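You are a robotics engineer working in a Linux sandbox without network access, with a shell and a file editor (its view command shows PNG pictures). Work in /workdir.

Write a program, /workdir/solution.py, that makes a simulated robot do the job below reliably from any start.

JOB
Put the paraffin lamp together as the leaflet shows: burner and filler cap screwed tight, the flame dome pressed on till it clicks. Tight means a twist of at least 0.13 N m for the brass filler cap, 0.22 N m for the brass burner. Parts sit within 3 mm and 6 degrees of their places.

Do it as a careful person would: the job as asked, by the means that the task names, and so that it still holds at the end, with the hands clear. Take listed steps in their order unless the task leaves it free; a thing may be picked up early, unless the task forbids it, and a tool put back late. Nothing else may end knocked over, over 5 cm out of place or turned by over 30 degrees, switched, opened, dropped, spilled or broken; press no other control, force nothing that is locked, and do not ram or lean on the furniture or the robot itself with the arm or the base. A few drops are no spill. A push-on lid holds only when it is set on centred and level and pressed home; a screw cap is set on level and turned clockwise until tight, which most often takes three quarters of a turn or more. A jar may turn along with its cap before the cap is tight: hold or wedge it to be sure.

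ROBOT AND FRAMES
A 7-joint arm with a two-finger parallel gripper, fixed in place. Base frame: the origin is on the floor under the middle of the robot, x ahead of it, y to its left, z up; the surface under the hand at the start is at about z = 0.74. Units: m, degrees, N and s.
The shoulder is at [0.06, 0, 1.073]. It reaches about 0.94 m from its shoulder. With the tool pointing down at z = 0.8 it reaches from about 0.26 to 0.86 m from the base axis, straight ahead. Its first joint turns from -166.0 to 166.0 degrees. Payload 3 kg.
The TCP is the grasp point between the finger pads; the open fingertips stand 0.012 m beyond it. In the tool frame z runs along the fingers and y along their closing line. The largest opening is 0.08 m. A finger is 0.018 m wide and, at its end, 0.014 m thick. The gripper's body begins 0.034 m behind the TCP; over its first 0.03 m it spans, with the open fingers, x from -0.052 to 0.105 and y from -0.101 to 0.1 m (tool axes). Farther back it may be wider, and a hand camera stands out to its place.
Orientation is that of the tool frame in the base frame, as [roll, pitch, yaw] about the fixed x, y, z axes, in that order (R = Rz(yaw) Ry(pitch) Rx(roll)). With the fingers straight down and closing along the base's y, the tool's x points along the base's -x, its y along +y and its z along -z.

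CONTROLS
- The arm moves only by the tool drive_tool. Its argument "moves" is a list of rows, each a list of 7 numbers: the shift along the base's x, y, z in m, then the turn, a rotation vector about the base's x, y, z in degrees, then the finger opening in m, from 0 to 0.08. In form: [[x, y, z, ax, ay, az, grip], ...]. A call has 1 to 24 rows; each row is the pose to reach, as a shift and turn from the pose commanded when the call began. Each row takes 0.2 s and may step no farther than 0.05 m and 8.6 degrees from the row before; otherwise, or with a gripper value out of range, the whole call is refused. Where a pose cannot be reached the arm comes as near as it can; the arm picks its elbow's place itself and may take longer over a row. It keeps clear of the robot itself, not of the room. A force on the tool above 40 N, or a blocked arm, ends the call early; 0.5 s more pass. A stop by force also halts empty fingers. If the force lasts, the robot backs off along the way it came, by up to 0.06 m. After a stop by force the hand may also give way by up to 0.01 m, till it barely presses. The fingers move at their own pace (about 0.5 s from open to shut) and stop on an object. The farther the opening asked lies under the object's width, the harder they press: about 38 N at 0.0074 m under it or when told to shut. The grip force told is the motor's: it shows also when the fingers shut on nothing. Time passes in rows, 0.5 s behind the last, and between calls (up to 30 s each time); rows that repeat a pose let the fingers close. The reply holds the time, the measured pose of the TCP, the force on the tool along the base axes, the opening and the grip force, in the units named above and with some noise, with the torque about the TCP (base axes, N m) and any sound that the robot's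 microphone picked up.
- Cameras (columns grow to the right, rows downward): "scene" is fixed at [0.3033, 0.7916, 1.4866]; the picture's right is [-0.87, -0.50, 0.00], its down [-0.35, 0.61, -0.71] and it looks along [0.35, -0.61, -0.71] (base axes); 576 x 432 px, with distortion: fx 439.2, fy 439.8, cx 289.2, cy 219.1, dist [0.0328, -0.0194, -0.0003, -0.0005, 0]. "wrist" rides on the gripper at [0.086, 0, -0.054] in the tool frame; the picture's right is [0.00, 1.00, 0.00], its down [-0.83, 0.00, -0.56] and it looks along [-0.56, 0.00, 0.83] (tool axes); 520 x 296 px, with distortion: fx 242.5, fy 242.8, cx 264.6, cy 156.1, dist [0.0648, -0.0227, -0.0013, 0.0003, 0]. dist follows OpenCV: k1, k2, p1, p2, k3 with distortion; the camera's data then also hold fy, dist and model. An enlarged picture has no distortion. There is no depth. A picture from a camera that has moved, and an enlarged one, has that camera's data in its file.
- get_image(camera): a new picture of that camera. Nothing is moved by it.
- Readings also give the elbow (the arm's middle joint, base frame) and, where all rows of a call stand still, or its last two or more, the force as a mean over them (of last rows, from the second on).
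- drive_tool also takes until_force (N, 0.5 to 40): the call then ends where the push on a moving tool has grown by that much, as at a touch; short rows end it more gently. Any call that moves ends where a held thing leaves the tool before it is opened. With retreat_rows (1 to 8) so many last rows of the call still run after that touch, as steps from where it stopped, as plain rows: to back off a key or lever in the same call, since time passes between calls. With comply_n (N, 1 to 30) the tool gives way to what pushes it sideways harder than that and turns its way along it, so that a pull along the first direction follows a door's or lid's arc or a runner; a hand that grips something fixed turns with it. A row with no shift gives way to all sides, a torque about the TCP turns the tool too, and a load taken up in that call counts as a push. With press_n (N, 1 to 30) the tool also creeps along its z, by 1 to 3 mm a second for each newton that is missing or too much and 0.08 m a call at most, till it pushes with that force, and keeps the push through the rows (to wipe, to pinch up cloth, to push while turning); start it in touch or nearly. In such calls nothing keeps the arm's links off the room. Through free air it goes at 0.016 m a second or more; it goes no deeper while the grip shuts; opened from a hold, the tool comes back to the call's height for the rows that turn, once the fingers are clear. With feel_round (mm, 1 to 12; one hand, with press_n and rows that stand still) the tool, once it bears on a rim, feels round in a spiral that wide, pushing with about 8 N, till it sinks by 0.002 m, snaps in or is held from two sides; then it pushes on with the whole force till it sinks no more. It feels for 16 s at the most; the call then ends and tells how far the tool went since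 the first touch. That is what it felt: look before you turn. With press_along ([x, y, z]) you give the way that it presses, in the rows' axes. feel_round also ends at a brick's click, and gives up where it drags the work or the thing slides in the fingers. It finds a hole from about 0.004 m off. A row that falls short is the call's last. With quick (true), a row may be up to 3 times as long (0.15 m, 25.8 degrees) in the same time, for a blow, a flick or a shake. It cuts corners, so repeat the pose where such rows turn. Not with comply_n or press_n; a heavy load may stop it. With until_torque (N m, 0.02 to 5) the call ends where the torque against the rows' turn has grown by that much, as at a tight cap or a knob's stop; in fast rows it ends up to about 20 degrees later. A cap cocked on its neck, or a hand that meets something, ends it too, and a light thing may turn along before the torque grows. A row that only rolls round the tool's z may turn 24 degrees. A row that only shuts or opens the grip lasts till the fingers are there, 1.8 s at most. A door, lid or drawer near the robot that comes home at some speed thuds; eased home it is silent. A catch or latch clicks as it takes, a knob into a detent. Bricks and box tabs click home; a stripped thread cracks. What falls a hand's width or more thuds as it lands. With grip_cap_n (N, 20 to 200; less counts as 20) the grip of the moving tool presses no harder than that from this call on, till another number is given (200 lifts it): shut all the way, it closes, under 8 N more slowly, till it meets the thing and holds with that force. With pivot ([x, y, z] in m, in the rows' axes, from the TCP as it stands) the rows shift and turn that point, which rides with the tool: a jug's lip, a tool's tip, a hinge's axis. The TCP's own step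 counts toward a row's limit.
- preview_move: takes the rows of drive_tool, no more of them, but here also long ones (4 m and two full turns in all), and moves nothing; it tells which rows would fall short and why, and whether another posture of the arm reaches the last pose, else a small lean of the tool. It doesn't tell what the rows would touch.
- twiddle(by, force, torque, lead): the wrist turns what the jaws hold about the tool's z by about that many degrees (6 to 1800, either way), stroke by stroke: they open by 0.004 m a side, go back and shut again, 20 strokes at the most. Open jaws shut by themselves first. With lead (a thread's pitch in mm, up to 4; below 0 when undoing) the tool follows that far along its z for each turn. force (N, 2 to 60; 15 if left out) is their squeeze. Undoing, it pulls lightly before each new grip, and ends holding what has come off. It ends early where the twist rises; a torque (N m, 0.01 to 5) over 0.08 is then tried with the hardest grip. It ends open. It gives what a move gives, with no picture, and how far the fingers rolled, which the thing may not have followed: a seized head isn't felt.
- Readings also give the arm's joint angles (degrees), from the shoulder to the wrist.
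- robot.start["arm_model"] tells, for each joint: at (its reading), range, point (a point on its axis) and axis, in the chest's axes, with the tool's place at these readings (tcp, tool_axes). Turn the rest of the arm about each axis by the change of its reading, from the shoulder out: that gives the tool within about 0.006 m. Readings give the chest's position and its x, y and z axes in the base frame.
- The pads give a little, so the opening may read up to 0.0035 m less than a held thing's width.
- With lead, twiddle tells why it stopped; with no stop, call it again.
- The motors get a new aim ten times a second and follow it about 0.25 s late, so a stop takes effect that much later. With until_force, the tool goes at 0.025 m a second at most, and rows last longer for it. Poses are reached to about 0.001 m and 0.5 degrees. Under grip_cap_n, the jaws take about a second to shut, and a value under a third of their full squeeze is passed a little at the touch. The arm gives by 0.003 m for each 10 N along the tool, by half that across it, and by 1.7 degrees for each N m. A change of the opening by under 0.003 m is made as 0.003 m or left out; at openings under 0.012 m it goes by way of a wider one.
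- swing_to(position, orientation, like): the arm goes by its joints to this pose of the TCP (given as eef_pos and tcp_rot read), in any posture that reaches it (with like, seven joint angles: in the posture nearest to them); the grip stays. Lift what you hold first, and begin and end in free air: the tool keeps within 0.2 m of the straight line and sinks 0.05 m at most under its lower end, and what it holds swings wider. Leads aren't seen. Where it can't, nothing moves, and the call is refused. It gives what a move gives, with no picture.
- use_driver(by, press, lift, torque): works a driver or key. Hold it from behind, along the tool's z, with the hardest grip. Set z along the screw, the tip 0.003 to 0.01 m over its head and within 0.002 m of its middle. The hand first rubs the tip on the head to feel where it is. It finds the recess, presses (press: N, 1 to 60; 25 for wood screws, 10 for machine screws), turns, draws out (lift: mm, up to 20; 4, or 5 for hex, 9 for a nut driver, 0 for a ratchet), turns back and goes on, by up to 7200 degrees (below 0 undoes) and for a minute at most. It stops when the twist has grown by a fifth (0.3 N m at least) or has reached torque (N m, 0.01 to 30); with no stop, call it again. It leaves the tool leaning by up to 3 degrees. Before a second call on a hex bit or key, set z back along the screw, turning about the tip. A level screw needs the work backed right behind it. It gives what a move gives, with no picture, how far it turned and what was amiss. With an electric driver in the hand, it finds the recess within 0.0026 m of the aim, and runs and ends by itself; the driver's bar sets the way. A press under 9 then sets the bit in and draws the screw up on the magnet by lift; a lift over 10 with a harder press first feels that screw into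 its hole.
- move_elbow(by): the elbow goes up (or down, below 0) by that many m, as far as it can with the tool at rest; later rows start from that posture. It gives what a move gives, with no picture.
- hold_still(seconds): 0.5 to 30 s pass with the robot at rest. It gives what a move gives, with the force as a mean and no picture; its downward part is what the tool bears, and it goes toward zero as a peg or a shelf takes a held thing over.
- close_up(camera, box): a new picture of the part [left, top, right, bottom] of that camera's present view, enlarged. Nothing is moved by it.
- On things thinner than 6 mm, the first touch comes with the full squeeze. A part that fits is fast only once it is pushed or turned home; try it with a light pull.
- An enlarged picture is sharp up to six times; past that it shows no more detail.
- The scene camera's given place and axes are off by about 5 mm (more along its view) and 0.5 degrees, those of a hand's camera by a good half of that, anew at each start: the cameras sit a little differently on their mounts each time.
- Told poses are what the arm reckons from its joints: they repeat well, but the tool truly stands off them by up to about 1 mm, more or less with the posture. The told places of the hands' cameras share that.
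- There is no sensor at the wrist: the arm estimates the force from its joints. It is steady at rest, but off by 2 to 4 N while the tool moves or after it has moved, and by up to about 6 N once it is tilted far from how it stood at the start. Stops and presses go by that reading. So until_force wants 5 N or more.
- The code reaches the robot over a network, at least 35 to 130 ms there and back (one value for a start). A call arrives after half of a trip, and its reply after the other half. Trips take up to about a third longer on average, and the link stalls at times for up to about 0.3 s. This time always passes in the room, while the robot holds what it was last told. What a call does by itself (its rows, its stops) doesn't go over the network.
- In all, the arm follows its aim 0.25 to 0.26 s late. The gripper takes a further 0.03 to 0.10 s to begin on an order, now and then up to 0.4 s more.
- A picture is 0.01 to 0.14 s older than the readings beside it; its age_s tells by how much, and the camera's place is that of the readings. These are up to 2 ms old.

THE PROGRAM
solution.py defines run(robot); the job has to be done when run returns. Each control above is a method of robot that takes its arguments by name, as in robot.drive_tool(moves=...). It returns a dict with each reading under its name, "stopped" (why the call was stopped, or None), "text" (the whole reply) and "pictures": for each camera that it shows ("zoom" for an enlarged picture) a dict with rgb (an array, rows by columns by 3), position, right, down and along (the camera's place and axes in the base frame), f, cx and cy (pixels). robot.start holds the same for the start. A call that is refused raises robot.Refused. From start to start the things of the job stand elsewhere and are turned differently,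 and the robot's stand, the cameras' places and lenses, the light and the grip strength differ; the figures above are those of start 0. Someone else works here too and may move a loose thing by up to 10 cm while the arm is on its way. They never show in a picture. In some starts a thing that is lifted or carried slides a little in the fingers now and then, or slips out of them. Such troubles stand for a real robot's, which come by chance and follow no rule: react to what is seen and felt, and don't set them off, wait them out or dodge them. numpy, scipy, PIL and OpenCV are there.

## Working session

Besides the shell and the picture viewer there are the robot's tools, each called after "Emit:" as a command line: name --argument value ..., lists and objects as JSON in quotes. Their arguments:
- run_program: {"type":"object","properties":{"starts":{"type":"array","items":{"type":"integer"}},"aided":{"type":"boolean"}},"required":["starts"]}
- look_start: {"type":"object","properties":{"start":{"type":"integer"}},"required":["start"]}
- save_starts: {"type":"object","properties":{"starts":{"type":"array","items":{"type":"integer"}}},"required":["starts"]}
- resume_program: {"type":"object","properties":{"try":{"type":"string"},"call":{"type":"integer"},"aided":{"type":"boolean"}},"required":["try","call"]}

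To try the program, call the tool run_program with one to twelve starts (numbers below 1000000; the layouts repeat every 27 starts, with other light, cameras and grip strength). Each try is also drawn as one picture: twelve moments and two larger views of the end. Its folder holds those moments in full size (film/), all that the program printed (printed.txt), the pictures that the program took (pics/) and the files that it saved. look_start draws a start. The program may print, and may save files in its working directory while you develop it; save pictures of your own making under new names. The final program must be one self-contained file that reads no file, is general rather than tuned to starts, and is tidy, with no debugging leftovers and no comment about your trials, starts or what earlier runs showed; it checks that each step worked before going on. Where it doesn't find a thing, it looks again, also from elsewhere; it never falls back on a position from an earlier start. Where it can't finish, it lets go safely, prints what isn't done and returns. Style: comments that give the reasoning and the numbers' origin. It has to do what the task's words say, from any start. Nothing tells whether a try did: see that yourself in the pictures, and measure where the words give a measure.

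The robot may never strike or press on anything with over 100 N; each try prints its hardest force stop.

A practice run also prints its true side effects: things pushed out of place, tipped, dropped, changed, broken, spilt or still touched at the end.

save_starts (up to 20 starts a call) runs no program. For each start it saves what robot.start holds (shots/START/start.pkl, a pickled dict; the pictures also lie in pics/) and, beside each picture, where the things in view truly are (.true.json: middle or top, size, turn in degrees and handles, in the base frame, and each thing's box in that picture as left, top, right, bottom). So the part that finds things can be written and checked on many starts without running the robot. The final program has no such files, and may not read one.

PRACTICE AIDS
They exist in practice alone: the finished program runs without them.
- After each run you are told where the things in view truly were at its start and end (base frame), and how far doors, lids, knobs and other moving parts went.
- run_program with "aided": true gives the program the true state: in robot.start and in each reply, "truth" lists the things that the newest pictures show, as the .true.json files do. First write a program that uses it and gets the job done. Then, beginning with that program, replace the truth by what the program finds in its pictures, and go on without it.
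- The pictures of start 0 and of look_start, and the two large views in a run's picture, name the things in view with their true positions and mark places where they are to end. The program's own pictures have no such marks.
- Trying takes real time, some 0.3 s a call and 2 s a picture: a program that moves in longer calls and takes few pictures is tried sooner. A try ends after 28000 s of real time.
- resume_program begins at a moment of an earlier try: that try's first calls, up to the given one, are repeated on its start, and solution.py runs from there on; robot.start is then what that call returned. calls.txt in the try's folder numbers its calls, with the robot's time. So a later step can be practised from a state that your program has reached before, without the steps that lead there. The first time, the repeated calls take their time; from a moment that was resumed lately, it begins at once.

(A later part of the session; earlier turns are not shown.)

```bash
cd /workdir && cat src/d_find.py src/e_plan.py
```

```text
# ---------------------------------------------------------------------------------------------
# Finding

def best_of(leads):
    return max(leads, key=lambda lead: lead[0], default=(0.0, None))


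class Finder:
    """Finds things by combing the table with their outlines. A lead is a score and a pose."""

    # A score is about the share of the outline that lies on edges; chance gives under half.
    SURE = 0.6   # a thing in plain view
    FAIR = 0.45  # enough for a thing in shadow or partly hidden, if nothing suits better
    CELL = 0.06  # an outline is drawn once for a square this wide

    def __init__(self, kit, linkage):
        self.kit, self.linkage = kit, linkage
        self.table = self.points(0.01, 0.25, 0.97)
        self.usual = 0  # the clutter on the table before anything was touched

    def points(self, spacing, near, far):
        """Points on the table within these distances of the shoulder."""
        points = grid(span(far + 0.1, spacing), span(far + 0.1, spacing), [TABLE])
        distance = self.linkage.polar(points)[1]
        return points[(distance > near) & (distance < far)]

    def clutter(self, views, but=None):
        """For each point of the table: how rich it is in edges that no known thing explains."""
        others = self.kit.placed(but)
        edges, free = sum(view.clutter(self.table + 0.01 * UP, others) for view in views)
        return edges / (free + 0.5)

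    def judge(self, part, pose, views, shift, turns=(0, 0, 0)):
        """The lead for the part after fitting it within that shift and those turns of the pose."""
        shape, others = part.shape, self.kit.placed(but=part)
        pose, share = fit(shape, pose, Pose(pose.out(shape.middle), pose.R), views,
                          [3 * MM] * 3 + list(turns), [shift, shift, 0, *turns], others)
        unchanged = np.zeros((1, 6))
        along = [scan(shape, pose, pose, view, unchanged, 1.5 / view.scale(pose.p), others)[0]
                 for view in views]
        score = np.sqrt(share * max(0, *along))
        middle = pose.out(shape.middle)
        if part in self.kit.order and self.kit.off_seat(part, pose)[0] > 0.012:
            score *= all(other.fell or other.gap(middle) > 0 for other in others)  # not inside one
        if not self.kit.sits(part, pose):  # there it is half hidden and mirrors the tank's green
            seen = min(1, 1.2 * max(view.cover(shape, pose, others) for view in views))
            score *= np.sqrt(seen) * max(view.likeness(part, pose, others) for view in views)
        return score, pose

    def rests(self, part, tumbled):
        """Ways in which the thing may stand, with its middle over the origin."""
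        kit, shape = self.kit, part.shape
        if part is kit.board:
            return [Pose(UP * 4 * MM, turn(UP * yaw)) for yaw in range(0, 180, 6)]
        if part is kit.leaflet:  # an A3 sheet that leans back
            facing = self.linkage.polar(kit.tank.pose.p)[0] + span(45, 5)
            return [Pose(UP * 0.131, turn(UP * yaw) @ turn([0, -58, 0])) for yaw in facing]
        if part is kit.cork and not tumbled:  # on the table, or on its board
            return [Pose(UP * 0), Pose(UP * 14 * MM)]
        ways = [(0, 0)]
        if tumbled:  # upside down, on its side, or leaning on something
            yaws = range(0, 360, 30 if shape.reach < 0.025 else 15)
            ways += [(180, 0), *grid(shape.lies or [60], yaws), *grid([30], yaws[::2])]
        turns = [turn(UP * yaw) @ turn([0, tilt, 0]) for tilt, yaw in ways]
        return [Pose(np.r_[-R[:2] @ shape.middle, -(shape.skin @ R[2]).min()], R) for R in turns]

    def spots(self, part, within):
        """The cells of the table within that distance of the thing's last place."""
        kit = self.kit
        spots = self.points(self.CELL, *((0.7, 1.2) if part is kit.leaflet else (0.25, 0.97)))
        if part is kit.board and part.pose is None:  # it carries the cork washer
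            part, within = kit.cork, 0.02
        if part.pose is not None:
            spots = spots[np.linalg.norm((spots - part.middle)[:, :2], axis=1) < within + self.CELL]
        return spots

    def suspects(self, part, views):
        """The cells where a fallen part may lie: where new edges show, and on the tank's top."""
        spots = self.spots(part, 2.0)
        if part.pose is None:  # it has lain so from the outset
            return spots
        new = np.maximum(0, self.clutter(views, but=part) - 1.5 * self.usual - 0.01)
        distance = np.linalg.norm(spots[:, None] - self.table[new > 0], axis=2)
        amount = np.exp(-(distance / (part.shape.reach + 0.02)) ** 2) @ new[new > 0]
        height = max(self.kit.filler.seat, self.kit.base[part].seat)
        top = grid([-0.03, 0.03], [-0.03, 0.03], [height])
        dbg('suspects', [(mm(spots[k, :2]), round(amount[k], 1)) for k in np.argsort(-amount)[:4]])
        best = np.argsort(-amount)[:12]
        return np.vstack([spots[best[amount[best] > amount.max() / 4]], self.kit.tank.pose.p + top])

    def comb(self, part, view, spots, tumbled):
        """The five best leads that one view gives for the part around these spots."""
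        shape, others = part.shape, self.kit.placed(but=part)
        rests = self.rests(part, tumbled)
        step = 3 * MM if len(rests) < 3 else max(4 * MM, shape.reach / 25)
        shifts = grid(span(self.CELL / 2, step), span(self.CELL / 2, step), *[[0]] * 4)
        leads = []
        for spot, rest in itertools.product(spots[view.inside(view.project(spots), -30)], rests):
            pose = Pose(spot + rest.p, rest.R)
            score = scan(shape, pose, Pose(pose.p), view, shifts, step)
            leads.append((score.max(), Pose(pose.p + shifts[score.argmax(), :3], rest.R)))
        leads = sorted(leads, key=lambda lead: -lead[0])[:40 + len(leads) // 20]
        leads.sort(key=lambda lead: -lead[0] * view.likeness(part, lead[1])
                   * view.cover(shape, lead[1], others) ** 0.5)
        turns = (0, 0, 3) if isinstance(shape, Slab) else (15 * tumbled, 15 * tumbled, 0)
        return [self.judge(part, pose, [view], step, turns) for _, pose in leads[:5]]

    def find(self, part, views, within, tumbled=False, enough=FAIR):
        """Looks for the thing where it was, then elsewhere; tells if it has been found."""
        def best(leads):
            missed = lambda pose: sum(np.linalg.norm(pose.out(part.shape.middle) - place) < 0.02
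                                      for place in part.missed)
            return best_of((score * (0.75 if missed(pose) else 1), pose) for score, pose in leads)

        places = [part.pose] if part.pose else []
        if part.fell and self.kit.base[part].on_lamp:  # it may have fallen onto its seat
            places.append(Pose(self.kit.seat_of(part) + UP * part.proud))
        leads = [self.judge(part, pose, [view], 12 * MM) for pose in places for view in views]
        if best(leads)[0] < self.SURE and not tumbled:
            spots = self.spots(part, within)
            leads += [lead for view in views for lead in self.comb(part, view, spots, False)]
        elif best(leads)[0] < self.SURE:
            # Among so many poses, a lead only counts if the other views bear it out.
            spots = self.suspects(part, views)
            found = [lead for view in views for lead in self.comb(part, view, spots, True)]
            found.sort(key=lambda lead: -lead[0])
            leads += [self.judge(part, pose, views, 3 * MM, (8, 8, 0)) for _, pose in found[:6]]
        score, pose = best(leads)
        dbg('find', part.name, '%.2f' % score, None if pose is None else (mm(pose.p), round(pose.tilt)), tru(part))
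        if score > enough:
            sunk = max(0, TABLE - pose.out(part.shape.skin)[:, 2].min())
            part.pose = Pose(pose.p + UP * sunk, pose.R)
        return score > enough

    def find_lamp(self, views, within):
        """Finds the tank, and how it is turned: its filler neck stands 53 mm from its axis."""
        kit, tank = self.kit, self.kit.tank
        riders = {part: part.pose for part in kit.all[1:]
                  if part.on_lamp or part.pose and kit.sits(part, part.pose)}
        floor = TABLE if tank.pose is None else tank.pose.p[2]
        for part in riders:
            part.pose = None  # they go wherever the tank has gone
        found = self.find(tank, views, within)
        if found:
            top = kit.cap if kit.cap.on_lamp else kit.filler
            ways, scores = Shape.ring(53 * MM, top.seat, 120)[0], 0
            for view in views:
                pose = self.judge(tank, tank.pose, [view], 12 * MM)[1]
                scores += scan(top.shape, pose, Pose(pose.p), view, np.c_[ways, 0 * ways], 2 * MM)
            tank.pose = Pose(np.r_[tank.pose.p[:2], floor])
            for part, pose in riders.items():
                aside = ways[scores.argmax(), :2] * (part in (kit.filler, kit.red, kit.cap))
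                height = pose.p[2] if pose else floor + part.seat
                riders[part] = Pose(np.r_[tank.pose.p[:2] + aside, height])
            dbg('filler', mm(riders[kit.filler].p), np.sort(scores)[[-1, -8]] * 100)
        for part, pose in riders.items():
            part.pose = pose
        return found

    def settle(self, part, pose, views):
        """The lead after fitting place, height and tilt to close views from two sides."""
        shape, others = part.shape, self.kit.placed(but=part)
        middle = pose.out(shape.middle)
        first = max(views, key=lambda view: view.cover(shape, pose, others))
        # One picture fixes the line of sight on which it lies, the other the place on that line.
        sight = Pose(middle, turn(swing(UP, unit(first.camera.p - middle))))
        for pictures, search in (([first], [0.022, 0.022, 0]), (views, [2 * MM, 2 * MM, 0.025])):
            pose = fit(shape, pose, sight, pictures, [3 * MM] * 3 + [0] * 3, search + [0] * 3,
                       others)[0]
        return self.judge(part, pose, views, 1.5 * MM, (15, 15, 0))

    def study(self, part, views):
        """Finds how the part stands from two close views; tells if it is there."""
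        shape = part.shape
        leads = [best_of([self.judge(part, part.pose, views, 1.5 * MM, (5, 5, 0)),
                          self.settle(part, part.pose, views)])]
        if leads[0][0] < self.SURE or part.fell and not self.kit.sits(part, leads[0][1]):
            spot = np.r_[part.middle[:2], max(TABLE, part.skin[:, 2].min())]
            poses = [pose for view in views
                     for _, pose in self.comb(part, view, spot[None], True)[:2]]
            flip = Pose(2 * shape.middle, turn([180, 0, 0]))
            leads += [self.settle(part, pose, views) for pose in poses]
            leads += [self.settle(part, best_of(leads)[1] * flip, views)]
            # A pose that explains more edges wins: a cap's top would also fit over its mouth.
            others = self.kit.placed(but=part)
            count = lambda pose: sum(len(view.outline(shape, pose, others)[0]) for view in views)
            leads = [max(leads, key=lambda lead: (lead[0] - 0.25) * count(lead[1]))]
            if leads[0][1].tilt > 90 and part in (self.kit.red, self.kit.cork):
                leads = [(leads[0][0], leads[0][1] * flip)]  # a washer has no wrong side
        score, pose = leads[0]
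        dbg('study', part.name, '%.2f' % score, mm(pose.p), 'moved', mm(pose.p - part.pose.p), 'tilt %.1f' % pose.tilt, tru(part))
        there = score > (0.42 if shape.glass else 0.5)  # glass shows only faint edges
        if there:
            part.pose = pose
        return there

# ---------------------------------------------------------------------------------------------
# Planning

class Planner:
    """Chooses stances and paths that the arm reaches and that keep it clear of the things."""

    def __init__(self, arm, kit):
        self.arm, self.kit, self.linkage = arm, kit, arm.linkage

    def gap(self, points, but=None):
        """Distance of the points from the nearest thing."""
        gap = np.full(points.shape[:-1], 1.0, np.float32)
        for part in self.kit.placed(but=self.arm.held):
            if part is not but:
                gap = np.minimum(gap, part.gap(points))
        return gap

    def rate(self, stances, opening, but=None, load=True):
        """For each stance: the least gap of hand, load and arm (-1 if out of reach), and a strain.

        The fingers may come near the table and the part `but`; load tells if the held part counts.
        """
        angles, joints, met = self.linkage.solve(stances)
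        gaps = np.full(len(stances), -1.0)
        if met.any():
            R, p = attitude(stances[met]).transpose(0, 2, 1), stances[met, None, :3]
            fingers, body = ((box_skin(boxes) @ R + p).astype(np.float32)
                             for boxes in np.split(hand_boxes(opening), [4]))
            found = [self.gap(fingers, but), self.gap(body), body[..., 2] - TABLE]
            if load and self.arm.held:
                found.append(self.gap(self.arm.in_hand.out(self.arm.held.shape.skin) @ R + p))
            # The forearm and the wrist, as balls of 0.07 m.
            elbow, wrist = joints[met, 3:4], joints[met, 5:6]
            flange = joints[met, 6:7] - 0.08 * R[:, 2:]
            forearm = elbow + np.linspace(0, 1, 7)[:, None] * (wrist - elbow)
            balls = np.concatenate([forearm, (wrist + flange) / 2, flange], 1)
            found += [self.gap(balls) - 0.07, balls[..., 2] - TABLE - 0.07]
            gaps[met] = np.concatenate(found, 1).min(1)
        # An elbow or wrist that is nearly straight, or a joint near its end, is less free.
        strain = [50 - angles[:, 3], 35 - angles[:, 5], 25 - self.linkage.spare(angles)]
        return gaps, np.maximum(0, strain).sum(0) / 17

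    def hidden(self, stances, eye, marks, part):
        """For each stance: the share of the part's marks that other things hide from the eye."""
        sights = (stances[:, :3] + attitude(stances) @ eye)[:, None] - marks
        points = marks + np.linspace(0.1, 1, 16)[:, None, None, None] * sights
        return (self.gap(points, but=part) == 0).any(0).mean(1)

    def yaws(self, place, step=10):
        """The yaws that the wrist's last joint allows there."""
        return self.linkage.polar(place)[0] + np.arange(-110, 201, step)

    def choose(self, stances, cost, opening, lift=0, but=None, least=2 * MM):
        """The cheapest stance that is clear, also when raised by lift, or None.

        Stances to which the hand is let down are rated 4 mm higher: it may end in touch.
        """
        gaps, strain = self.rate(raised(stances, min(lift, 4 * MM)), opening, but, load=not lift)
        cost = cost + strain + 4 * np.maximum(0, 1 - gaps / 0.02) ** 2
        cost += np.abs(stances[:, 3] - self.arm.aim[3]) / 600
        usable = np.flatnonzero(gaps > least)
        if len(usable) and lift:
            usable = usable[self.rate(raised(stances[usable], lift), opening)[0] > least]
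        return stances[usable[cost[usable].argmin()]] if len(usable) else None

    def sweep(self, place, opening, part):
        """The widest range of yaws, high end first, through which the tool can roll there."""
        yaws = self.yaws(place, 5)[::-1]
        stances = np.c_[np.tile(place, (len(yaws), 1)), yaws, np.zeros((len(yaws), 2))]
        clear = self.rate(raised(stances, 4 * MM), opening, part)[0] > 3 * MM
        runs = [yaws[list(run)] for free, run in
                itertools.groupby(range(len(yaws)), clear.__getitem__) if free]
        run = max(runs, key=len, default=[])
        if len(run) < 8:
            raise Trouble(f"the hand has no room to turn the {part.name}")
        return run[0], run[-1]

    def free_spot(self, near):
        """Bare table near that point, between the lamp's bearing and the middle of the reach."""
        bearing, radius = grid(self.linkage.polar(self.kit.tank.pose.p)[0] + span(30, 2),
                               np.arange(0.42, 0.67, 0.02)).T
        spots = self.linkage.place(bearing, radius, TABLE)
        crowding = np.maximum(0, 0.13 - self.gap(spots))  # room for the hand's half width
        return spots[np.argmin(10 * crowding + np.linalg.norm(spots - near, axis=1))]

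    def route(self, goal):
        """A path to the goal: up, around the shoulder at the lowest clear height, and down."""
        start, opening = self.arm.aim, max(self.arm.grip, self.arm.opening)
        (a0, a1), (r0, r1) = self.linkage.polar(np.array([start, goal]))
        distance = np.linalg.norm(goal[:2] - start[:2])
        turning = abs(goal[3] - start[3]) + np.abs([start[4:], goal[4:]]).sum()
        share = np.linspace(0, 1, 2 + int(distance / 0.025 + turning / 12))
        yaws = np.clip([start[3] - a0, goal[3] - a1], -100, 190) + [a0, a1]
        detour = np.array([start[3:], [yaws[0], 0, 0], [yaws[1], 0, 0], goal[3:]]).T
        lowest = min(start[2], goal[2])
        if distance > 0.15 and not self.arm.held:  # over the chimney, even if it has been moved
            lowest = max(lowest, TABLE + 0.18)
        best = None
        # Far out, a hand that is high or leaning is out of reach unless it is drawn in first.
        # Close in, it may have to be set upright for the turn, lest the wrist flip.
        extras = np.r_[np.arange(0, 0.33, 0.02), max(start[2], goal[2], lowest) - lowest]
        ways = grid(extras, [0, 0.04, 0.1, 0.2], [0, 0.3])
        for extra, inward, upright in sorted(ways, key=sum):
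            path = start + share[:, None] * (goal - start)
            if upright:
                path[:, 3:] = np.transpose([np.interp(3 * share, range(4), a) for a in detour])
            radius = r0 + share * (r1 - r0)
            radius -= np.clip(radius - 0.4, 0, inward) * np.minimum(1, 3 * np.sin(np.pi * share))
            path[:, :3] = self.linkage.place(a0 + share * (a1 - a0), radius,
                                             np.maximum(path[:, 2], lowest + extra))
            gap = self.rate(path, opening)[0].min()
            if best is None or gap > best[0] + MM:
                best = gap, path
            if gap > 0.022:
                break
        if best[0] < 2 * MM:
            raise Trouble("there is no clear way for the arm")
        return np.vstack([best[1], goal])
```

```bash
cd /workdir && sed -n 1,330p src/f_job.py
```

```text
# ---------------------------------------------------------------------------------------------
# The job

LEVEL = np.zeros(3)  # no yaw and no lean
HOVER = 0.025        # a part is carried this far over what it is to be put on


class Job:
    def __init__(self, robot):
        self.robot = robot
        self.kit = Kit()
        self.arm = Arm(robot)
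        self.eyes = Eyes(robot, self.arm)
        self.finder = Finder(self.kit, self.arm.linkage)
        self.planner = Planner(self.arm, self.kit)
        self.seen = None  # the held part's pose in the tool frame, as a free fit gives it
        # The work lies around the point at which the scene camera looks.
        scene = Eyes.told(self.eyes.lenses["scene"])
        self.bearing = self.arm.linkage.polar(
            scene.p + scene.axis * (TABLE - scene.p[2]) / scene.axis[2])[0]

    # Looking

    def travel(self, goal):
        self.arm.unwind()
        if not self.arm.follow(self.planner.route(goal)):
            raise Trouble(f"the arm was stopped on its way ({self.arm.reply['stopped']})")
        self.arm.trim()
        self.arm.lift_elbow()

    def rise(self, bearing, radius=0.45):
        """Goes to where the hand is clear of everything and its camera overlooks the table."""
        self.travel(np.r_[self.arm.linkage.place(bearing, radius, TABLE + 0.42), bearing, 0, 12])

    def survey(self):
        """Finds all things from above, or checks that they are still where they were."""
        kit, finder = self.kit, self.finder
        missing = [part for part in kit.all if part is kit.tank or not part.on_lamp]
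        views = []
        for again, (radius, offsets) in enumerate(((0.45, (-30, 0, 30)), (0.58, (-42, -14, 14, 42)),
                                                   (0.36, (-60, -20, 20, 60)))):
            nearer_end = self.arm.linkage.polar(self.arm.tool.p)[0] > self.bearing
            for offset in sorted(offsets, reverse=nearer_end):
                self.rise(self.bearing + offset, radius)
                views.append(self.eyes.panorama())
            latest = views[-len(offsets):]
            within = 2.0 if again else 0.2  # things are moved by 0.1 m at most, but they may roll
            # A fallen part comes last: it is told by the edges that nothing else explains.
            for part in sorted(missing, key=lambda part: part.fell):
                if part is kit.tank:
                    found = finder.find_lamp(latest, within)
                elif part is kit.leaflet:
                    found = kit.tank.pose and finder.find(part, [self.eyes.take("scene")], within)
                else:
                    found = not part.fell and finder.find(part, latest, within)
                    if not found and (part.fell or again and kit.tank.pose and part in kit.order):
                        # In the end even a faint lead is worth a close look.
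                        enough = 0.3 if again + part.fell > 1 else finder.FAIR
                        found = finder.find(part, latest, within, True, enough)
                        part.fell = part.fell or found
                if found or part in (kit.block, kit.board) or part is kit.leaflet and part.pose:
                    missing.remove(part)
            if not missing:
                break
        for part in missing:
            if part is not kit.leaflet and part.pose is None:
                raise Trouble(f"the {part.name} was not found")
        return views

    def viewpoint(self, part, target, distance, bearing=0, tilt=0, slant=(0, 0)):
        """Brings the wrist camera to look at the target, as near as can be to the way asked.

        bearing is the hand's yaw from the arm's, tilt its lean, slant the target's angle off the
        middle of the picture.
        """
        wanted = self.arm.linkage.polar(target)[0] + bearing
        yaw, lean, extra = grid(self.planner.yaws(target, 20), [-30, -20, -10, 0, 10, 20],
                                [0, 0.02, 0.05, 0.1, 0.16]).T
        stances = np.c_[np.zeros((len(yaw), 3)), yaw, 0 * yaw, lean]
        sight = self.eyes.mount.out(turn([*slant, 0])[:, 2] * (distance + extra[:, None]))
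        stances[:, :3] = target - np.einsum("nij,nj->ni", attitude(stances), sight)
        hidden = self.planner.hidden(stances, self.eyes.mount.p, part.marks, part)
        cost = abs(yaw - wanted) / 40 + abs(lean + tilt) / 15 + extra / 0.04 + 4 * hidden
        stance = self.planner.choose(stances, cost, OPEN, least=0.012)
        if stance is None:
            raise Trouble(f"the camera cannot be brought to look at the {part.name}")
        self.travel(stance)

    def calibrate(self):
        """Looks at the tank's two necks from all sides to find how the wrist camera sits."""
        tank, necks = self.kit.tank, [self.kit.neck, self.kit.filler]
        views = []
        for bearing, tilt, distance, slant in (
                (0, -20, 0.25, (0, 0)), (-90, 0, 0.15, (0, 20)), (-90, 0, 0.125, (-16, 0)),
                (0, 20, 0.15, (0, 0)), (90, 0, 0.15, (0, 20)), (90, 0, 0.125, (-16, 0)),
                (180, 0, 0.15, (0, 0))):
            self.viewpoint(necks[0], necks[0].middle, distance, bearing, tilt, slant)
            views.append(self.eyes.zoom(tank.pose.out(Shape.ring(0.07, 0.08, 12)[0]), 0.012))
            views += [self.eyes.zoom(neck.skin, 0.016) for neck in necks]
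        share = self.eyes.calibrate([tank, *necks], views)
        dbg('calibrated %.2f' % share, mm(self.eyes.mount.p - self.eyes.told_mount.p), Rotation.from_matrix((self.eyes.told_mount.inverse() * self.eyes.mount).R).as_rotvec(degrees=True) * 10, mm(tank.pose.p), mm(necks[0].pose.p), mm(necks[1].pose.p), tru(tank))
        if share < 0.7:
            self.eyes.mount = self.eyes.told_mount
            raise Trouble("the pictures of the tank do not agree")

    def locate(self, part):
        """Takes a close look at the part from two sides."""
        views = []
        middle = 20 + 60 * (len(part.missed) % 3)  # other sides after a look that failed
        nearer = 1 if self.arm.aim[3] > self.arm.linkage.polar(part.middle)[0] + middle else -1
        for side in (nearer, -nearer):
            self.viewpoint(part, part.middle, 0.17 + part.shape.reach, middle + 45 * side)
            views.append(self.eyes.zoom(part.skin, 0.025 + 0.4 * part.shape.reach * part.fell))
        if not self.finder.study(part, views):
            part.missed.append(part.middle)
            part.fell = part.fell or len(part.missed) > 1
            raise Trouble(f"the {part.name} is not where it was")

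    def measure(self, part, within, steady=False):
        """Measures the place of a part whose height and tilt are known; gives the picture.

        One slanting picture mixes up height and distance. If the part should have been steady,
        a small change along the line of sight is put down mostly to its height, which the two
        close views give half as well as its place.
        """
        view = self.eyes.zoom(part.skin, within + 3 * MM)
        level, others = [within, within, 0, 0, 0, 0], self.kit.placed(but=part)
        if len(view.outline(part.shape, part.pose, others)[0]) < 40:  # a neighbour hides it
            dbg('hidden', part.name)
            return view
        pose, share = fit(part.shape, part.pose, Pose(part.middle), [view], level, level, others)
        change, sight = pose.p - part.pose.p, part.middle - view.camera.p
        if steady and np.linalg.norm(change) < 1.5 * MM:
            weighed = sight * [1, 1, 0.25]
            pose.p -= sight * (weighed @ change) / (weighed @ sight)
        dbg('measure', part.name, mm(pose.p), 'moved', mm(change), 'share %.2f' % share, tru(part))
        if share < 0.45:
            raise Trouble(f"the {part.name} is not where it was")
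        part.pose = pose
        return view

    # Holding

    @staticmethod
    def holds(part, pose, yaws, leans):
        """Stances that put the pads on the gripping band of the part in that pose."""
        yaw, lean, side = grid(yaws, leans, sorted({-part.side, part.side})).T
        stances = np.c_[np.zeros((len(yaw), 3)), yaw, 0 * yaw, lean]
        R = attitude(stances)
        extent = lambda way: PAD * np.abs(way @ R[..., ::2]).sum(1)  # of a pad, from its middle
        pads = pose.p + pose.axis * (part.low + extent(pose.axis))[:, None]
        pads += R[..., 1] * side[:, None]
        ground = pose.out(part.shape.skin)[:, 2].min()
        pads[:, 2] = np.maximum(pads[:, 2], ground + 0.4 * MM + extent(UP))
        stances[:, :3] = pads - R @ PAD_MIDDLE
        return stances

    def grasps(self, part):
        """Stances in which the part can be gripped, and their costs."""
        pose, yaws = part.pose, self.planner.yaws(part.pose.p)
        leans = [0, 4, -4, 8, -8, 13, -13, 19, 25, 32, 40]
        if pose.tilt > 45:
            leans += [-19, -24]
        elif part is self.kit.shade:  # the chimney will pass through it, beside the hand
            leans = [60]
        if 4 < pose.tilt < 172:  # the closing line has to be level and square to its axis
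            square = np.degrees(np.arctan2(pose.axis[1], pose.axis[0])) + span(360, 180)
            yaws = square[(square > yaws[0] - 25) & (square < yaws[-1] + 25)]
        stances = self.holds(part, pose, yaws, leans)
        if pose.tilt > 45:
            # To stand it up, the hand can lean far only to the side that lifts its camera.
            axis = DOWN @ (pose.axis @ attitude(stances)).T
            needed = np.degrees(np.arctan2(-axis[0], axis[2]))
            return stances, np.abs(needed - 20) / 10 + 8 * (needed < -35)
        # The same lean has to reach over the lamp, even if the part slides down by 20 mm.
        over = Pose(self.kit.tank.pose.p + UP * (part.entry + HOVER + 0.02))
        later = self.planner.yaws(over.p)
        gaps, strain = self.planner.rate(self.holds(part, over, later, leans), OPEN, but=part)
        strain = np.where(gaps > 0, strain, 6).reshape(len(later), -1).min(0)
        per_lean = 1 / 4 if part.shape.height < 0.01 else 1 / 12  # a leaning pad misses a thin part
        return stances, np.abs(stances[:, 5]) * per_lean + np.tile(strain, len(yaws))

    def pick(self, part):
        """Lifts the part and finds how it sits in the fingers; False if the hand has no room."""
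        arm, upright = self.arm, part.pose.tilt < 4
        if upright:
            part.pose = Pose(part.pose.p)
        width = part.width if upright or part.side else 2 * part.shape.radius
        opening = min(width + 0.014, OPEN)
        stances, cost = self.grasps(part)
        cost += 8 * self.planner.hidden(stances, self.eyes.mount.p, part.marks, part)
        for yaw in part.tried:  # what went wrong then may have had to do with the way it was taken
            cost += 0.5 * (abs(stances[:, 3] - yaw) < 25)
        clear = np.ptp(part.skin[:, 2]) - part.low * upright + 0.008
        stance = self.planner.choose(stances, cost, opening, clear + 0.032, but=part)
        if stance is None:
            return False
        dbg('grasp', part.name, mm(stance))
        part.tried.append(stance[3])
        offset = stance - np.r_[part.pose.p, LEVEL]
        self.travel(raised(stance, clear + 0.032))
        self.measure(part, 4 * MM, steady=True)
        stance = offset + np.r_[part.pose.p, LEVEL]
        arm.grip = opening
        arm.go(raised(stance, clear), 0.015)
        arm.trim()
        if not arm.feel(raised(stance, 4 * MM), 5 * MM, 8):
            raise Trouble(f"the fingers met something over the {part.name}")
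        if part.low < MM and upright:
            # A washer is too thin to trust the pictures for its height: the tips feel for it.
            # Beside the narrow rails of the board they find no ground, and go back up.
            touched = not arm.feel(raised(stance, -3 * MM), 0.7 * MM, 5)
            dbg('touch', touched, mm(arm.stance - stance))
            if arm.stance[2] > stance[2] + 3 * MM:
                raise Trouble(f"the fingers did not come down beside the {part.name}")
            stance[2] = (arm.stance if touched else stance)[2] + 0.3 * MM
            arm.go(stance)
        elif not arm.feel(stance):
            arm.go(raised(arm.aim, 0.5 * MM))
        if upright:
            self.measure(part, MM, steady=True)
        arm.fingers(part.width - part.squeeze)
        dbg('gripped', arm.opening * 1000, arm.reply['gripper_force'], mm(arm.stance - stance))
        if upright:  # the pads shift it as they close, the wide ring by several millimetres
            view = self.measure(part, 8 * MM)
        else:  # the pads may have turned it
            view = self.eyes.zoom(part.skin, 5 * MM)
            part.pose = self.finder.judge(part, part.pose, [view], 3 * MM, (12, 12, 0))[1]
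        arm.held, arm.in_hand, stood = part, view.tool.inverse() * part.pose, part.pose.p[2]
        self.seen = self.fit_held(view, arm.in_hand)[0]
        dbg('in hand', mm(arm.in_hand.p), 'seen', mm(self.seen.p - arm.in_hand.p), swing(arm.in_hand.axis, self.seen.axis))
        if not arm.go(raised(arm.aim, 0.03), 0.012):
            raise Trouble(f"the {part.name} could not be lifted ({arm.reply['stopped']})")
        arm.trim()
        arm.heard.clear()
        part.worked, part.fast, part.fell = 0, False, not upright
        gripped = arm.in_hand
        self.check_held()
        if arm.in_hand.p[2] > gripped.p[2] + PAD:  # by half a pad: little of it is still held
            arm.feel(raised(arm.aim, max(-0.03, stood - part.pose.p[2] - MM)))
            self.let_go(0.06)
            raise Trouble(f"the {part.name} slid down in the fingers")
        return True

    def fit_held(self, view, guess, shift=0.0, twist=0.0, free=1.0):
        """Flat pads let a part slide along them and turn about the closing line, little else."""
        part = self.arm.held
        pose, share = fit(part.shape, view.tool * guess, view.tool * Pose(PAD_MIDDLE), [view],
                          free * np.array([2 * MM, 0.5 * MM, 2 * MM, 1, 3, 0]),
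                          [shift, 0, shift, 0, twist, 0], self.kit.placed(but=part))
        return view.tool.inverse() * pose, share

    def check_held(self):
        """Looks at the part in the fingers and takes note if it has slid; tells if it has."""
        arm, part = self.arm, self.arm.held
        view = self.eyes.zoom(part.skin, 8 * MM)
        unmoved = self.fit_held(view, self.seen, free=0)[1]
        fits = [self.fit_held(view, self.seen, shift * MM, twist)
                for shift, twist in ((0, 0), (3, 5), (10, 20), (28, 8))]
        seen, share = max(fits, key=lambda result: result[1])
        change = seen * self.seen.inverse()
        dbg('held', part.name, mm(seen.p - self.seen.p), swing(self.seen.axis, seen.axis), 'share %.2f was %.2f' % (share, unmoved), 'o %.1f' % (arm.opening * 1000), mm(part.middle[:2]), '%.1f' % (part.pose.p[2] * 1000), tru(part))
        if share < 0.45:
            raise Trouble(f"the {part.name} is no longer seen in the fingers")
        # Other fits are often nearly as good, so only a clearly better one counts.
        if share < unmoved + 0.15:
            return False
        dbg('SLID')
        self.seen, arm.in_hand = seen, change * arm.in_hand
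        part.pose = arm.tool * arm.in_hand
        return True

    def upright(self, foot, yaws):
        """Stances that hold the part upright with its foot at that point."""
        stances = np.zeros((len(yaws), 6))
        stances[:, 3], stances[:, 4:] = yaws, swing(DOWN @ self.arm.in_hand.axis, UP)[:2]
        stances[:, :3] = foot - attitude(stances) @ self.arm.in_hand.p
        return stances

    def let_go(self, lift):
        arm = self.arm
        arm.held = arm.in_hand = None
        arm.fingers(arm.opening + 7 * MM)
        arm.go(raised(arm.aim, lift), 0.015)
        arm.trim()
        arm.fingers(OPEN)

    def set_down(self):
        """Stands the held part on the table, as nearly upright as the hand can lean."""
        arm, part = self.arm, self.arm.held
        spot = self.planner.free_spot(part.middle)
        level = self.upright(spot, [0])[0, 4:]
        leans = np.vstack([grid([0], span(85, 5)), level])
        stances = np.array([np.r_[spot, yaw, lean]
                            for yaw in self.planner.yaws(spot, 30) for lean in leans])
        R = attitude(stances)
        stances[:, :2] -= (R @ arm.in_hand.out(part.shape.middle))[:, :2]
        depth = -(R[:, 2] @ arm.in_hand.out(part.shape.skin).T).min(1)
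        body = -(R[:, 2] @ box_skin(hand_boxes(OPEN)[4:]).T).min(1)
        fall = np.maximum(0, body + 3 * MM - depth)  # a hand that leans far meets the table first
        stances[:, 2] += depth + fall
        # It tips onto its foot if its middle is well over it. If it was upside down, it can only
        # be laid on its side this time.
        tilt = np.degrees(np.arccos(np.clip(R[:, 2] @ arm.in_hand.axis, -1, 1)))
        topples = (tilt > 0.6 * part.shape.tipping) | (fall > 0.02)
        cost = fall / 0.008 + tilt / 20 + 6 * topples + 12 * (tilt > 92)
        stance = self.planner.choose(stances, cost, arm.opening + 7 * MM, 0.04)
        if stance is None:
            raise Trouble(f"there is no room to set the {part.name} down")
        dbg('set down', part.name, mm(stance))
        self.travel(raised(stance, 0.04))
        if arm.feel(raised(stance, 6 * MM), 4 * MM, 8):
            arm.feel(raised(stance, -2 * MM))
        part.fell = part.fell or part.pose.tilt > 4
        dbg('released', 'tilt %.1f' % part.pose.tilt, 'over %.1f' % ((part.skin[:, 2].min() - TABLE) * 1000), tru(part))
        part.pose = Pose(part.pose.p - UP * (part.skin[:, 2].min() - TABLE), part.pose.R)
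        self.let_go(0.06)

    def make_room(self, part):
        """Sets aside the loose part that is nearest to one which the hand cannot get at."""
        loose = [other for other in self.kit.order if other is not part and not other.on_lamp]
        gaps = [other.gap(part.skin).min() for other in loose]
        if min(gaps, default=1) < 0.1:  # half the hand's width
            other = loose[np.argmin(gaps)]
            self.locate(other)
            part.fell = True  # it may rest on the other one
            if self.pick(other):
                return self.set_down()
        raise Trouble(f"the hand has no room to grip the {part.name}")
```

```bash
cd /workdir && sed -n 330,600p src/f_job.py; cat dev/hooks.py dev/chaos.py dev/drops.txt dev/resume.txt
```

```text
        raise Trouble(f"the hand has no room to grip the {part.name}")

    def free_hand(self):
        """After a trouble: sets down what is still held and lifts the open hand clear."""
        arm, part = self.arm, self.arm.held
        if part:
            try:
                self.check_held()
            except Trouble:
                part.fell = True
                if arm.opening < arm.grip + 2 * MM:  # nothing keeps the fingers apart
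                    self.let_go(0.06)
                    return part.drop()
            lamp = max(other.skin[:, 2].max() for other in self.kit.placed() if other.on_lamp)
            if np.linalg.norm((part.middle - self.kit.tank.middle)[:2]) < 0.08:
                arm.go(raised(arm.aim, max(0, lamp + 0.02 - part.skin[:, 2].min())), 0.006)
            return self.set_down()
        self.let_go(0.06 if arm.stance[2] < TABLE + 0.3 else 0)

    # Fitting

    def place(self, part):
        """Lowers the held part onto its seat and lets go."""
        arm, kit = self.arm, self.kit
        base, depth = kit.base[part], part.entry - part.seat
        # The wick tube would meet the palm before the cork washer is down; it falls the last bit.
        end = 4 * MM if part is kit.cork else part.proud - MM
        stances = self.upright(kit.seat_of(part) + UP * end, self.planner.yaws(base.pose.p))
        mid_wrist = np.abs(stances[:, 3] - arm.linkage.polar(base.pose.p)[0] - 45)
        stance = self.planner.choose(stances, mid_wrist / 300, arm.opening + 7 * MM, depth + HOVER)
        if stance is None:
            raise Trouble(f"the hand has no room to put the {part.name} on")
        over = lambda height: self.upright(kit.seat_of(part) + UP * height, stance[3:4])[0]
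        self.travel(over(depth + HOVER))
        self.check_held()
        self.measure(base, 6 * MM)
        # Each fit is looked at once more just before it is entered.
        for height in (depth + 4 * MM, 16 * MM)[:1 + (depth > 0.035)]:
            for _ in range(3):
                if not arm.feel(over(height), 5 * MM, 8):
                    raise Trouble(f"the {part.name} met something on its way down")
                arm.trim()
                if not self.check_held():
                    break
        dbg('over', mm(arm.stance - arm.aim), tru(part), tru(base))
        short = lambda: arm.stance[2] - over(max(end, part.proud))[2] > 2 * MM
        if not arm.feel(over(end), 1.5 * MM) and short():
            dbg('short', mm(arm.stance - over(0)), arm.reply['force'], tru(part))
            self.check_held()  # it may be down already, having slid in the fingers
        if short():
            arm.feel_round(8)
            if short():
                part.fell = True  # it may have been taken the wrong way up
                raise Trouble(f"the {part.name} did not go down")
        dbg('down', mm(arm.stance - over(0)), arm.reply['force'], tru(part))
        part.pose = Pose(kit.seat_of(part) + UP * part.proud)
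        self.let_go(max(part.entry - part.seat, part.shape.height) - part.low + 0.02)

    def hover(self, part, opening):
        """Brings the fingers over a part on its neck; gives the stance that presses it home."""
        over = self.kit.seat_of(part) + UP * (part.shape.height + TIP + 0.02)
        yaws = self.planner.yaws(over)
        stances = np.c_[np.tile(over, (len(yaws), 1)), yaws, np.zeros((len(yaws), 2))]
        # If it is askew, one finger is to meet its high side.
        cost = 10 * abs(attitude(stances)[..., 0] @ part.pose.axis)
        stance = self.planner.choose(stances, cost, opening)
        if stance is None:
            raise Trouble(f"the hand has no room to press the {part.name}")
        self.arm.fingers(opening)
        self.travel(stance)
        return raised(stance, -0.02)

    def push_down(self, part):
        """A washer that hangs on its neck goes down under the fingertips, one on each side."""
        home = self.hover(part, 2 * part.shape.start[:, 0].min() + 2.5 * MM)
        self.arm.feel(raised(home, MM), 1.5 * MM, 10)
        dbg('pushed', mm(self.arm.stance - home), self.arm.reply['force'], tru(part))
        part.pose = Pose(self.kit.seat_of(part))
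        self.let_go(0.055)

    def straddle(self, part, width, low):
        """Lowers the open fingers beside the part, their tips that low over its foot.

        Gives the yaws between which they can turn there, the high one first.
        """
        arm, opening = self.arm, width + 8 * MM
        place = np.r_[part.pose.p[:2], self.kit.seat_of(part)[2] + low + TIP]
        start, end = self.planner.sweep(place, opening + 6 * MM, part)
        dbg('sweep', start, end)
        at = lambda height: np.r_[part.pose.p + UP * (height + TIP), start, 0, 0]
        self.travel(at(part.shape.height + 0.03))
        self.measure(part, 3 * MM, steady=True)
        arm.grip = opening
        arm.go(at(part.shape.height + 6 * MM), 0.01)
        if not arm.feel(at(low), 3 * MM, 8):
            raise Trouble(f"the fingers met something beside the {part.name}")
        return start, end

    def screw(self, part):
        """Runs the part down its thread, which takes three turns, and tightens it."""
        arm, kit = self.arm, self.kit
        seat = kit.seat_of(part)[2]
        # At first it rests on the start of the thread; later the pictures tell to 1 mm.
        left = np.clip(part.pose.p[2] - seat + MM, 0, part.proud) if part.worked else part.proud
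        part.pose = Pose(part.pose.p)
        low = part.low + 3 * MM  # tips that brush the burner's shoulder would wind it back
        start, end = self.straddle(part, part.width, low)
        part.worked += 1
        angle = left / part.proud * 1080 + 60
        count = int(angle / (start - end)) + 1
        for done in np.arange(count) / count:
            part.pose = Pose(np.r_[part.pose.p[:2], seat + left * (1 - done)])
            # A light grip slips at the end of the thread before it can drag the tank along.
            self.regrip(part, low, end + angle / count, part.width - 4 * MM)
            arm.press(5, [arm.aim] * 3 + list(arm.rolls(end)))
            dbg('stroke', angle / count, mm(arm.stance - arm.aim), arm.reply['force'], arm.reply['gripper_force'], tru(part), tru(self.kit.tank))
            arm.fingers(part.width + 8 * MM)
        part.pose = Pose(np.r_[part.pose.p[:2], seat])
        checkpoint(self, 'down ' + part.name)
        width, low = 2 * part.shape.radius, 6 * MM
        if width > part.width + MM:  # the burner's wide body gives more leverage than its neck
            arm.go(raised(arm.aim, 0.02), 0.01)
            start, end = self.straddle(part, width, low)
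        for _ in range(3):
            self.regrip(part, low, min(start, end + 40), width - 0.01)
            part.fast = self.tighten(1.25 * (0.13 if part is kit.cap else 0.22))
            dbg('tightened', part.fast, tru(part), tru(self.kit.tank))
            arm.fingers(width + 8 * MM)
            dbg('opened', tru(part), tru(self.kit.tank))
            if part.fast:
                break
        self.let_go(0.055)

    def regrip(self, part, low, yaw, opening):
        """Winds the open fingers back to that yaw and shuts them on the part."""
        arm = self.arm
        arm.go(np.r_[part.pose.p + UP * (low + TIP), arm.aim[3], 0, 0], 0.01)
        arm.send(arm.rolls(yaw))
        arm.fingers(opening)

    def tighten(self, torque):
        """Turns on with the hardest grip until the pads slip; tells if that twist was felt.

        The arm only estimates the twist, so the turn goes on after it is felt. With a friction of
        0.4, even a 22 N grip passes 0.22 N m to the cap and 0.37 N m to the burner before it slips.
        """
        arm = self.arm
        end = arm.aim[3] - 30
        arm.send([raised(arm.aim, -2.5 * MM)])  # 8 N on the tank, lest it turn along
        pressed = arm.aim
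        dbg('pressed', arm.reply['force'], arm.reply['moment'][2], arm.reply['gripper_force'])
        felt = "torque" in str(arm.send(arm.rolls(end, 3), until_torque=torque)["stopped"])
        dbg('felt', arm.reply['stopped'], arm.stance[3] - pressed[3], arm.reply['force'], arm.reply['moment'][2], tru(self.kit.cap), tru(self.kit.burner), tru(self.kit.tank))
        turned = np.arange(arm.aim[3], max(arm.aim[3] - 22, end - 5), -3)
        arm.send([np.r_[pressed[:3], yaw, pressed[4:]] for yaw in turned])
        dbg('slipped', mm(arm.stance - pressed), arm.reply['force'], arm.reply['moment'][2])
        return felt

    def click(self, part):
        """Presses the dome home with the shut fingers. A push fit takes 25 N at the most."""
        arm = self.arm
        clicked = lambda: any("snap" in sound or "click" in sound for sound in arm.heard)
        home = self.hover(part, 0)
        part.worked += 1
        for force in (28, 35):
            if not clicked():
                arm.go(raised(home, 5 * MM), 0.01)
                # The arm gives by 0.3 mm for each newton, so the rows lead on well under the top.
                arm.send([raised(home, z) for z in np.linspace(4, -14, 19) * MM], until_force=force)
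                dbg('pressed', mm(arm.stance - home), arm.reply['force'])
        self.let_go(0.04)
        if not clicked():
            self.locate(part)
        part.fast = clicked() or self.kit.off_seat(part, part.pose)[1] < 0.8 * MM

    def fit_part(self, part):
        """One round for a part: looks where it is and does what comes next. Tells if it is done."""
        kit = self.kit
        self.locate(part)
        beside, over = kit.off_seat(part, part.pose)
        hangs = part in (kit.red, kit.cork) and beside < 4 * MM and over < 0.016
        if hangs and not kit.sits(part, part.pose):
            self.push_down(part)
            self.locate(part)
        if not kit.sits(part, part.pose):
            upright = part.pose.tilt < 4
            if not self.pick(part):
                self.make_room(part)
            elif upright:
                self.place(part)
            else:
                self.set_down()
            return False
        kit.drag_lamp(part)
        # The pictures give its height to about 1 mm; a second try leaves more to the feel.
        if part.proud and not (part.fast and over < (1.2 if part.worked < 2 else 2.5) * MM):
            self.click(part) if part is kit.dome else self.screw(part)
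            return False
        part.pose = Pose(np.r_[part.pose.p[:2], kit.seat_of(part)[2]])
        part.on_lamp, part.fell = True, False
        return True

    def persist(self, step, *args):
        """Repeats a step until it is done; after a trouble, frees the hand and looks anew."""
        lost = False
        for _ in range(12):
            try:
                if lost:
                    self.free_hand()
                    self.survey()
                    lost = False
                if step(*args) is not False:
                    return
            except (Trouble, self.robot.Refused) as trouble:
                print(f"Looking again: {trouble}.")
                lost = True
        raise Trouble("it went wrong too often")

    def assemble(self):
        kit = self.kit
        if not restore(self):
            views = self.survey()
            self.persist(self.calibrate)
            for view in views:  # the same pictures tell more now that the camera's place is known
                view.camera = view.tool * self.eyes.mount
            for part in kit.order + [kit.block, kit.board]:
                self.finder.find(part, views, 0.2)
            self.finder.usual = self.finder.clutter(views[:3])
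        for part in kit.order:
            if part.on_lamp: continue  # dev
            checkpoint(self, part.name)
            self.persist(self.fit_part, part)


def run(robot):
    job = Job(robot)
    try:
        job.assemble()
        print("The lamp is put together.")
    except Exception as trouble:  # whatever it was, the hand has to let go safely
        left = ", ".join(part.name for part in job.kit.order if not part.on_lamp)
        print(f"Stopped: {trouble}. Not done: {left}.")
    try:
        job.free_hand()
        job.rise(job.bearing)
    except (Trouble, robot.Refused) as trouble:
        print(f"The hand could not be parked: {trouble}.")

# ======== development hooks (not part of the program) ========
import pickle, os, sys, time
np.set_printoptions(suppress=True, precision=1, linewidth=200)
_fit = fit
_N = [0]
def _overlay(shape, pose, views, others, text):
    for v in views:
        im = np.ascontiguousarray(v.rgb.copy())
        pts, _ = v.outline(shape, pose, others)
        for u in v.project(pts):
            cv2.circle(im, (int(round(u[0])), int(round(u[1]))), 0, (0, 255, 255), -1)
        cv2.putText(im, text, (4, 14), 0, 0.45, (255, 255, 0), 1)
        os.makedirs('ov', exist_ok=True)
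        _N[0] += 1
        cv2.imwrite('ov/%03d.jpg' % _N[0], im[..., ::-1], [1, 88])
def fit(shape, pose, about, views, sigma, search=(0,) * 6, others=()):
    out = _fit(shape, pose, about, views, sigma, search, others)
    f = sys._getframe(1); name = f.f_code.co_name
    if name in ('measure', 'height_left') or name == 'judge' and len(views) == 2 or name == 'fit_held' and not f.f_locals['shift'] > 4e-3 and f.f_locals['shift']:
        _overlay(shape, out[0], views, others, '%d %s %.2f' % (_N[0] + 1, name, out[1]))
    return out
class Rec:
    def __init__(s, robot):
        s.r = robot; s.start = robot.start; s.Refused = robot.Refused; s.log = [('start', {}, robot.start)]; s.T = {}; s.spent = {}
    def __getattr__(s, name):
        def call(**kw):
            t0 = time.time()
            r = getattr(s.r, name)(**kw)
            key = name + ''.join('/' + k for k in kw if k in ('until_force', 'press_n')); e = s.spent.setdefault(key, [0, 0]); e[0] += 1; e[1] += time.time() - t0
            s.log.append((name, kw, dict(r, pictures={k: dict(p, rgb=None) for k, p in r.get('pictures', {}).items()})))
            extra = [l for l in r['text'].split('\n') if l.split(':')[0] not in KNOWN and 'times; it has' not in l and l != 'taken' and 'changed by as much as was asked' not in l and not (name == 'move_elbow' and 'out of reach' in l)]
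            if extra or name in ('twiddle',):
                print('      #%d %s t=%s p=%s F=%s o=%s g=%s | %s' % (len(s.log) - 1, name, r.get('time'), r.get('eef_pos'), r.get('force'), r.get('opening'), r.get('gripper_force'), ' / '.join(extra).replace('; the commanded pose now lies on the row\'s line, as far along as the tool got', '')))
            held = JOB and JOB.arm.held and TN.get(JOB.arm.held.name, JOB.arm.held.name)
            for t in r.get('truth', []):
                old = s.T.get(t['name'])
                if old and old[1] and t['name'] != held and (np.linalg.norm(np.subtract(old[0]['centre'], t['centre'])) > 0.006 or abs(old[0]['tilt'] - t['tilt']) > 8):
                    print('      #%d MOVED %s %s t%s -> %s t%s, tcp %s t=%s' % (len(s.log) - 1, t['name'], old[0]['centre'], old[0]['tilt'], t['centre'], t['tilt'], r.get('eef_pos'), r.get('time')))
                s.T[t['name']] = t, t['name'] != held
            return r
        return call
KNOWN = {'stops so far', 'time', 'eef_pos', 'tcp_rot', 'force', 'moment', 'opening', 'gripper_force', 'joint angles', 'elbow', "joints allow a turn about the tool's z of", 'chest position', 'chest axes', 'mean force'}
TN = {'tank': 'paraffin lamp tank', 'red washer': 'small red washer', 'filler cap': 'brass filler cap', 'burner': 'brass burner', 'flame dome': 'steel flame dome', 'shade': 'lamp shade'}
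def tru(part):
    t = REC.T.get(TN.get(part.name, part.name))
    if not t: return ''
    t = t[0]
    return 'T%s y%.0f t%.0f z%.0f' % (str([round(c * 1000) for c in t['centre'][:2]]).replace(' ', ''), t['yaw'], t['tilt'], t['foot_top_z'][0] * 1000)
def mm(s):
    return np.asarray(s) * np.array([1000, 1000, 1000, 1, 1, 1])[:len(s)]
class Abort(Exception): pass
BUDGET = 900
def dbg(*a):
    if time.process_time() > BUDGET: raise Abort('cpu budget')
    print('#%d/%d' % (CALL0 + len(REC.log) - 1, _N[0]), *a, flush=True)
KEEP = {'on_lamp', 'fell', 'missed', 'worked', 'fast'}
def checkpoint(job, name):
    P = lambda q: None if q is None else (q.p, q.R)
    st = dict(start=REC.start, usual=job.finder.usual, mount=P(job.eyes.mount), aim=job.arm.aim, grip=job.arm.grip,
              parts=[(P(p.pose), {k: v for k, v in p.__dict__.items() if k in KEEP}) for p in job.kit.all], call=CALL0 + len(REC.log) - 1)
    pickle.dump(st, open('ck_%s.pkl' % name.replace(' ', '_'), 'wb'))
    print('== %s  call %d  t=%s' % (name, st['call'], job.arm.reply['time']))
CK, CALL0, JOB = None, 0, None
def restore(job):
    global JOB
    JOB = job
    if CK is None:
        return False
    P = lambda q: None if q is None else Pose(*q)
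    job.eyes.mount = P(CK['mount']); job.finder.usual = CK.get('usual', 0)
    for p, (pose, d) in zip(job.kit.all, CK['parts']):
        p.pose = P(pose); p.__dict__.update(d)
    job.arm.take_over(REC.drive_tool(moves=[[0, 0, 0, 0, 0, 0, CK['grip']]]))
    job.arm.aim, job.arm.grip = job.arm.aim if CK['aim'] is None else CK['aim'], CK['grip']
    return True
EVENTS = []
_take, _pano = Eyes.take, Eyes.panorama
def _tk(self, *a, **k):
    v = _take(self, *a, **k); v.tag = len(REC.log) - 1; TAKEN.append(v.tag); return v
def _pn(self):
    v = _pano(self); v.tag = TAKEN[-9:]; return v
TAKEN = []
Eyes.take, Eyes.panorama = _tk, _pn
def _event(cls, name):
    f = getattr(cls, name)
    def g(self, *a, **k):
        P = lambda q: None if q is None else (q.p.copy(), q.R)
        enc = lambda x: x.name if isinstance(x, Part) else ('views', [v.tag for v in x]) if isinstance(x, list) and x and isinstance(x[0], View) else x
        j = JOB
        e = dict(kind=name, args=[enc(x) for x in a], kw=k, mount=P(j.eyes.mount), held=j.arm.held and j.arm.held.name, in_hand=P(j.arm.in_hand), seen=P(j.seen),
                 parts=[(P(p.pose), dict(on_lamp=p.on_lamp, fell=p.fell, missed=list(p.missed))) for p in j.kit.all], aim=j.arm.aim, grip=j.arm.grip)
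        EVENTS.append(e)
        try:
            return f(self, *a, **k)
        finally:
            e.update(last=TAKEN[-1], truth={n: t[0] for n, t in REC.T.items()}, after=[P(p.pose) for p in j.kit.all])
    setattr(cls, name, g)
for _c, _n in ((Finder, 'study'), (Finder, 'find'), (Job, 'measure'), (Job, 'check_held')):
    _event(_c, _n)
_run = run
def run(robot):
    global REC, CK, CALL0
    REC = Rec(robot)
    if robot.start['time'] > 0:
        CK = pickle.load(open(open('/workdir/dev/resume.txt').read().strip(), 'rb'))
        REC.start, CALL0 = CK['start'], CK['call']
    t0 = time.time(); c0 = time.process_time()
    try:
        _run(REC)
    except Exception:
        import traceback; print(traceback.format_exc())
    finally:
        print('real %.0f s, cpu %.0f s' % (time.time() - t0, time.process_time() - c0), {k: (v[0], round(v[1])) for k, v in REC.spent.items()})
        import resource; print('real peak MB', resource.getrusage(resource.RUSAGE_SELF).ru_maxrss // 1024)
        pickle.dump(REC.log, open('rec.pkl', 'wb'))
        pickle.dump((REC.start, EVENTS), open('events.pkl', 'wb'))
        print('\n' * 3000)
# dev only: drops parts on purpose, to try the recovery
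BUDGET = 1500
DROPS = eval(open('/workdir/dev/drops.txt').read())
_place = Job.place
def _drop(self, part):
    if not DROPS.get(part.name):
        return _place(self, part)
    height, lean = DROPS[part.name].pop(0)
    arm = self.arm
    spot = self.planner.free_spot(part.middle)
    st = np.array([np.r_[spot + UP * (height + h + arm.in_hand.p[2]), yaw, 0, lean] for yaw in self.planner.yaws(spot, 30) for h in (0, 0.02, 0.04, 0.06)])
    goal = self.planner.choose(st, st[:, 2] * 100, 0.08)
    self.travel(goal)
    arm.held = None; part.drop()
    g = arm.grip
    arm.fingers(min(0.08, arm.opening + 0.02)); self.robot.hold_still(seconds=2); arm.fingers(g)
    dbg('DROPPED', part.name, mm(goal), tru(part))
    raise Trouble('dropped on purpose')
Job.place = _drop
{'filler cap': [(0.06, 70)], 'wick tube': [(0.04, 40)], 'burner': [(0.05, 65)],
 'shade ring': [(0.08, 0)], 'chimney holder': [(0.06, 85)], 'flame dome': [(0.04, 80)], 'glass chimney': [(0.0, 35)]}/workdir/dev/ck66.pkl
```

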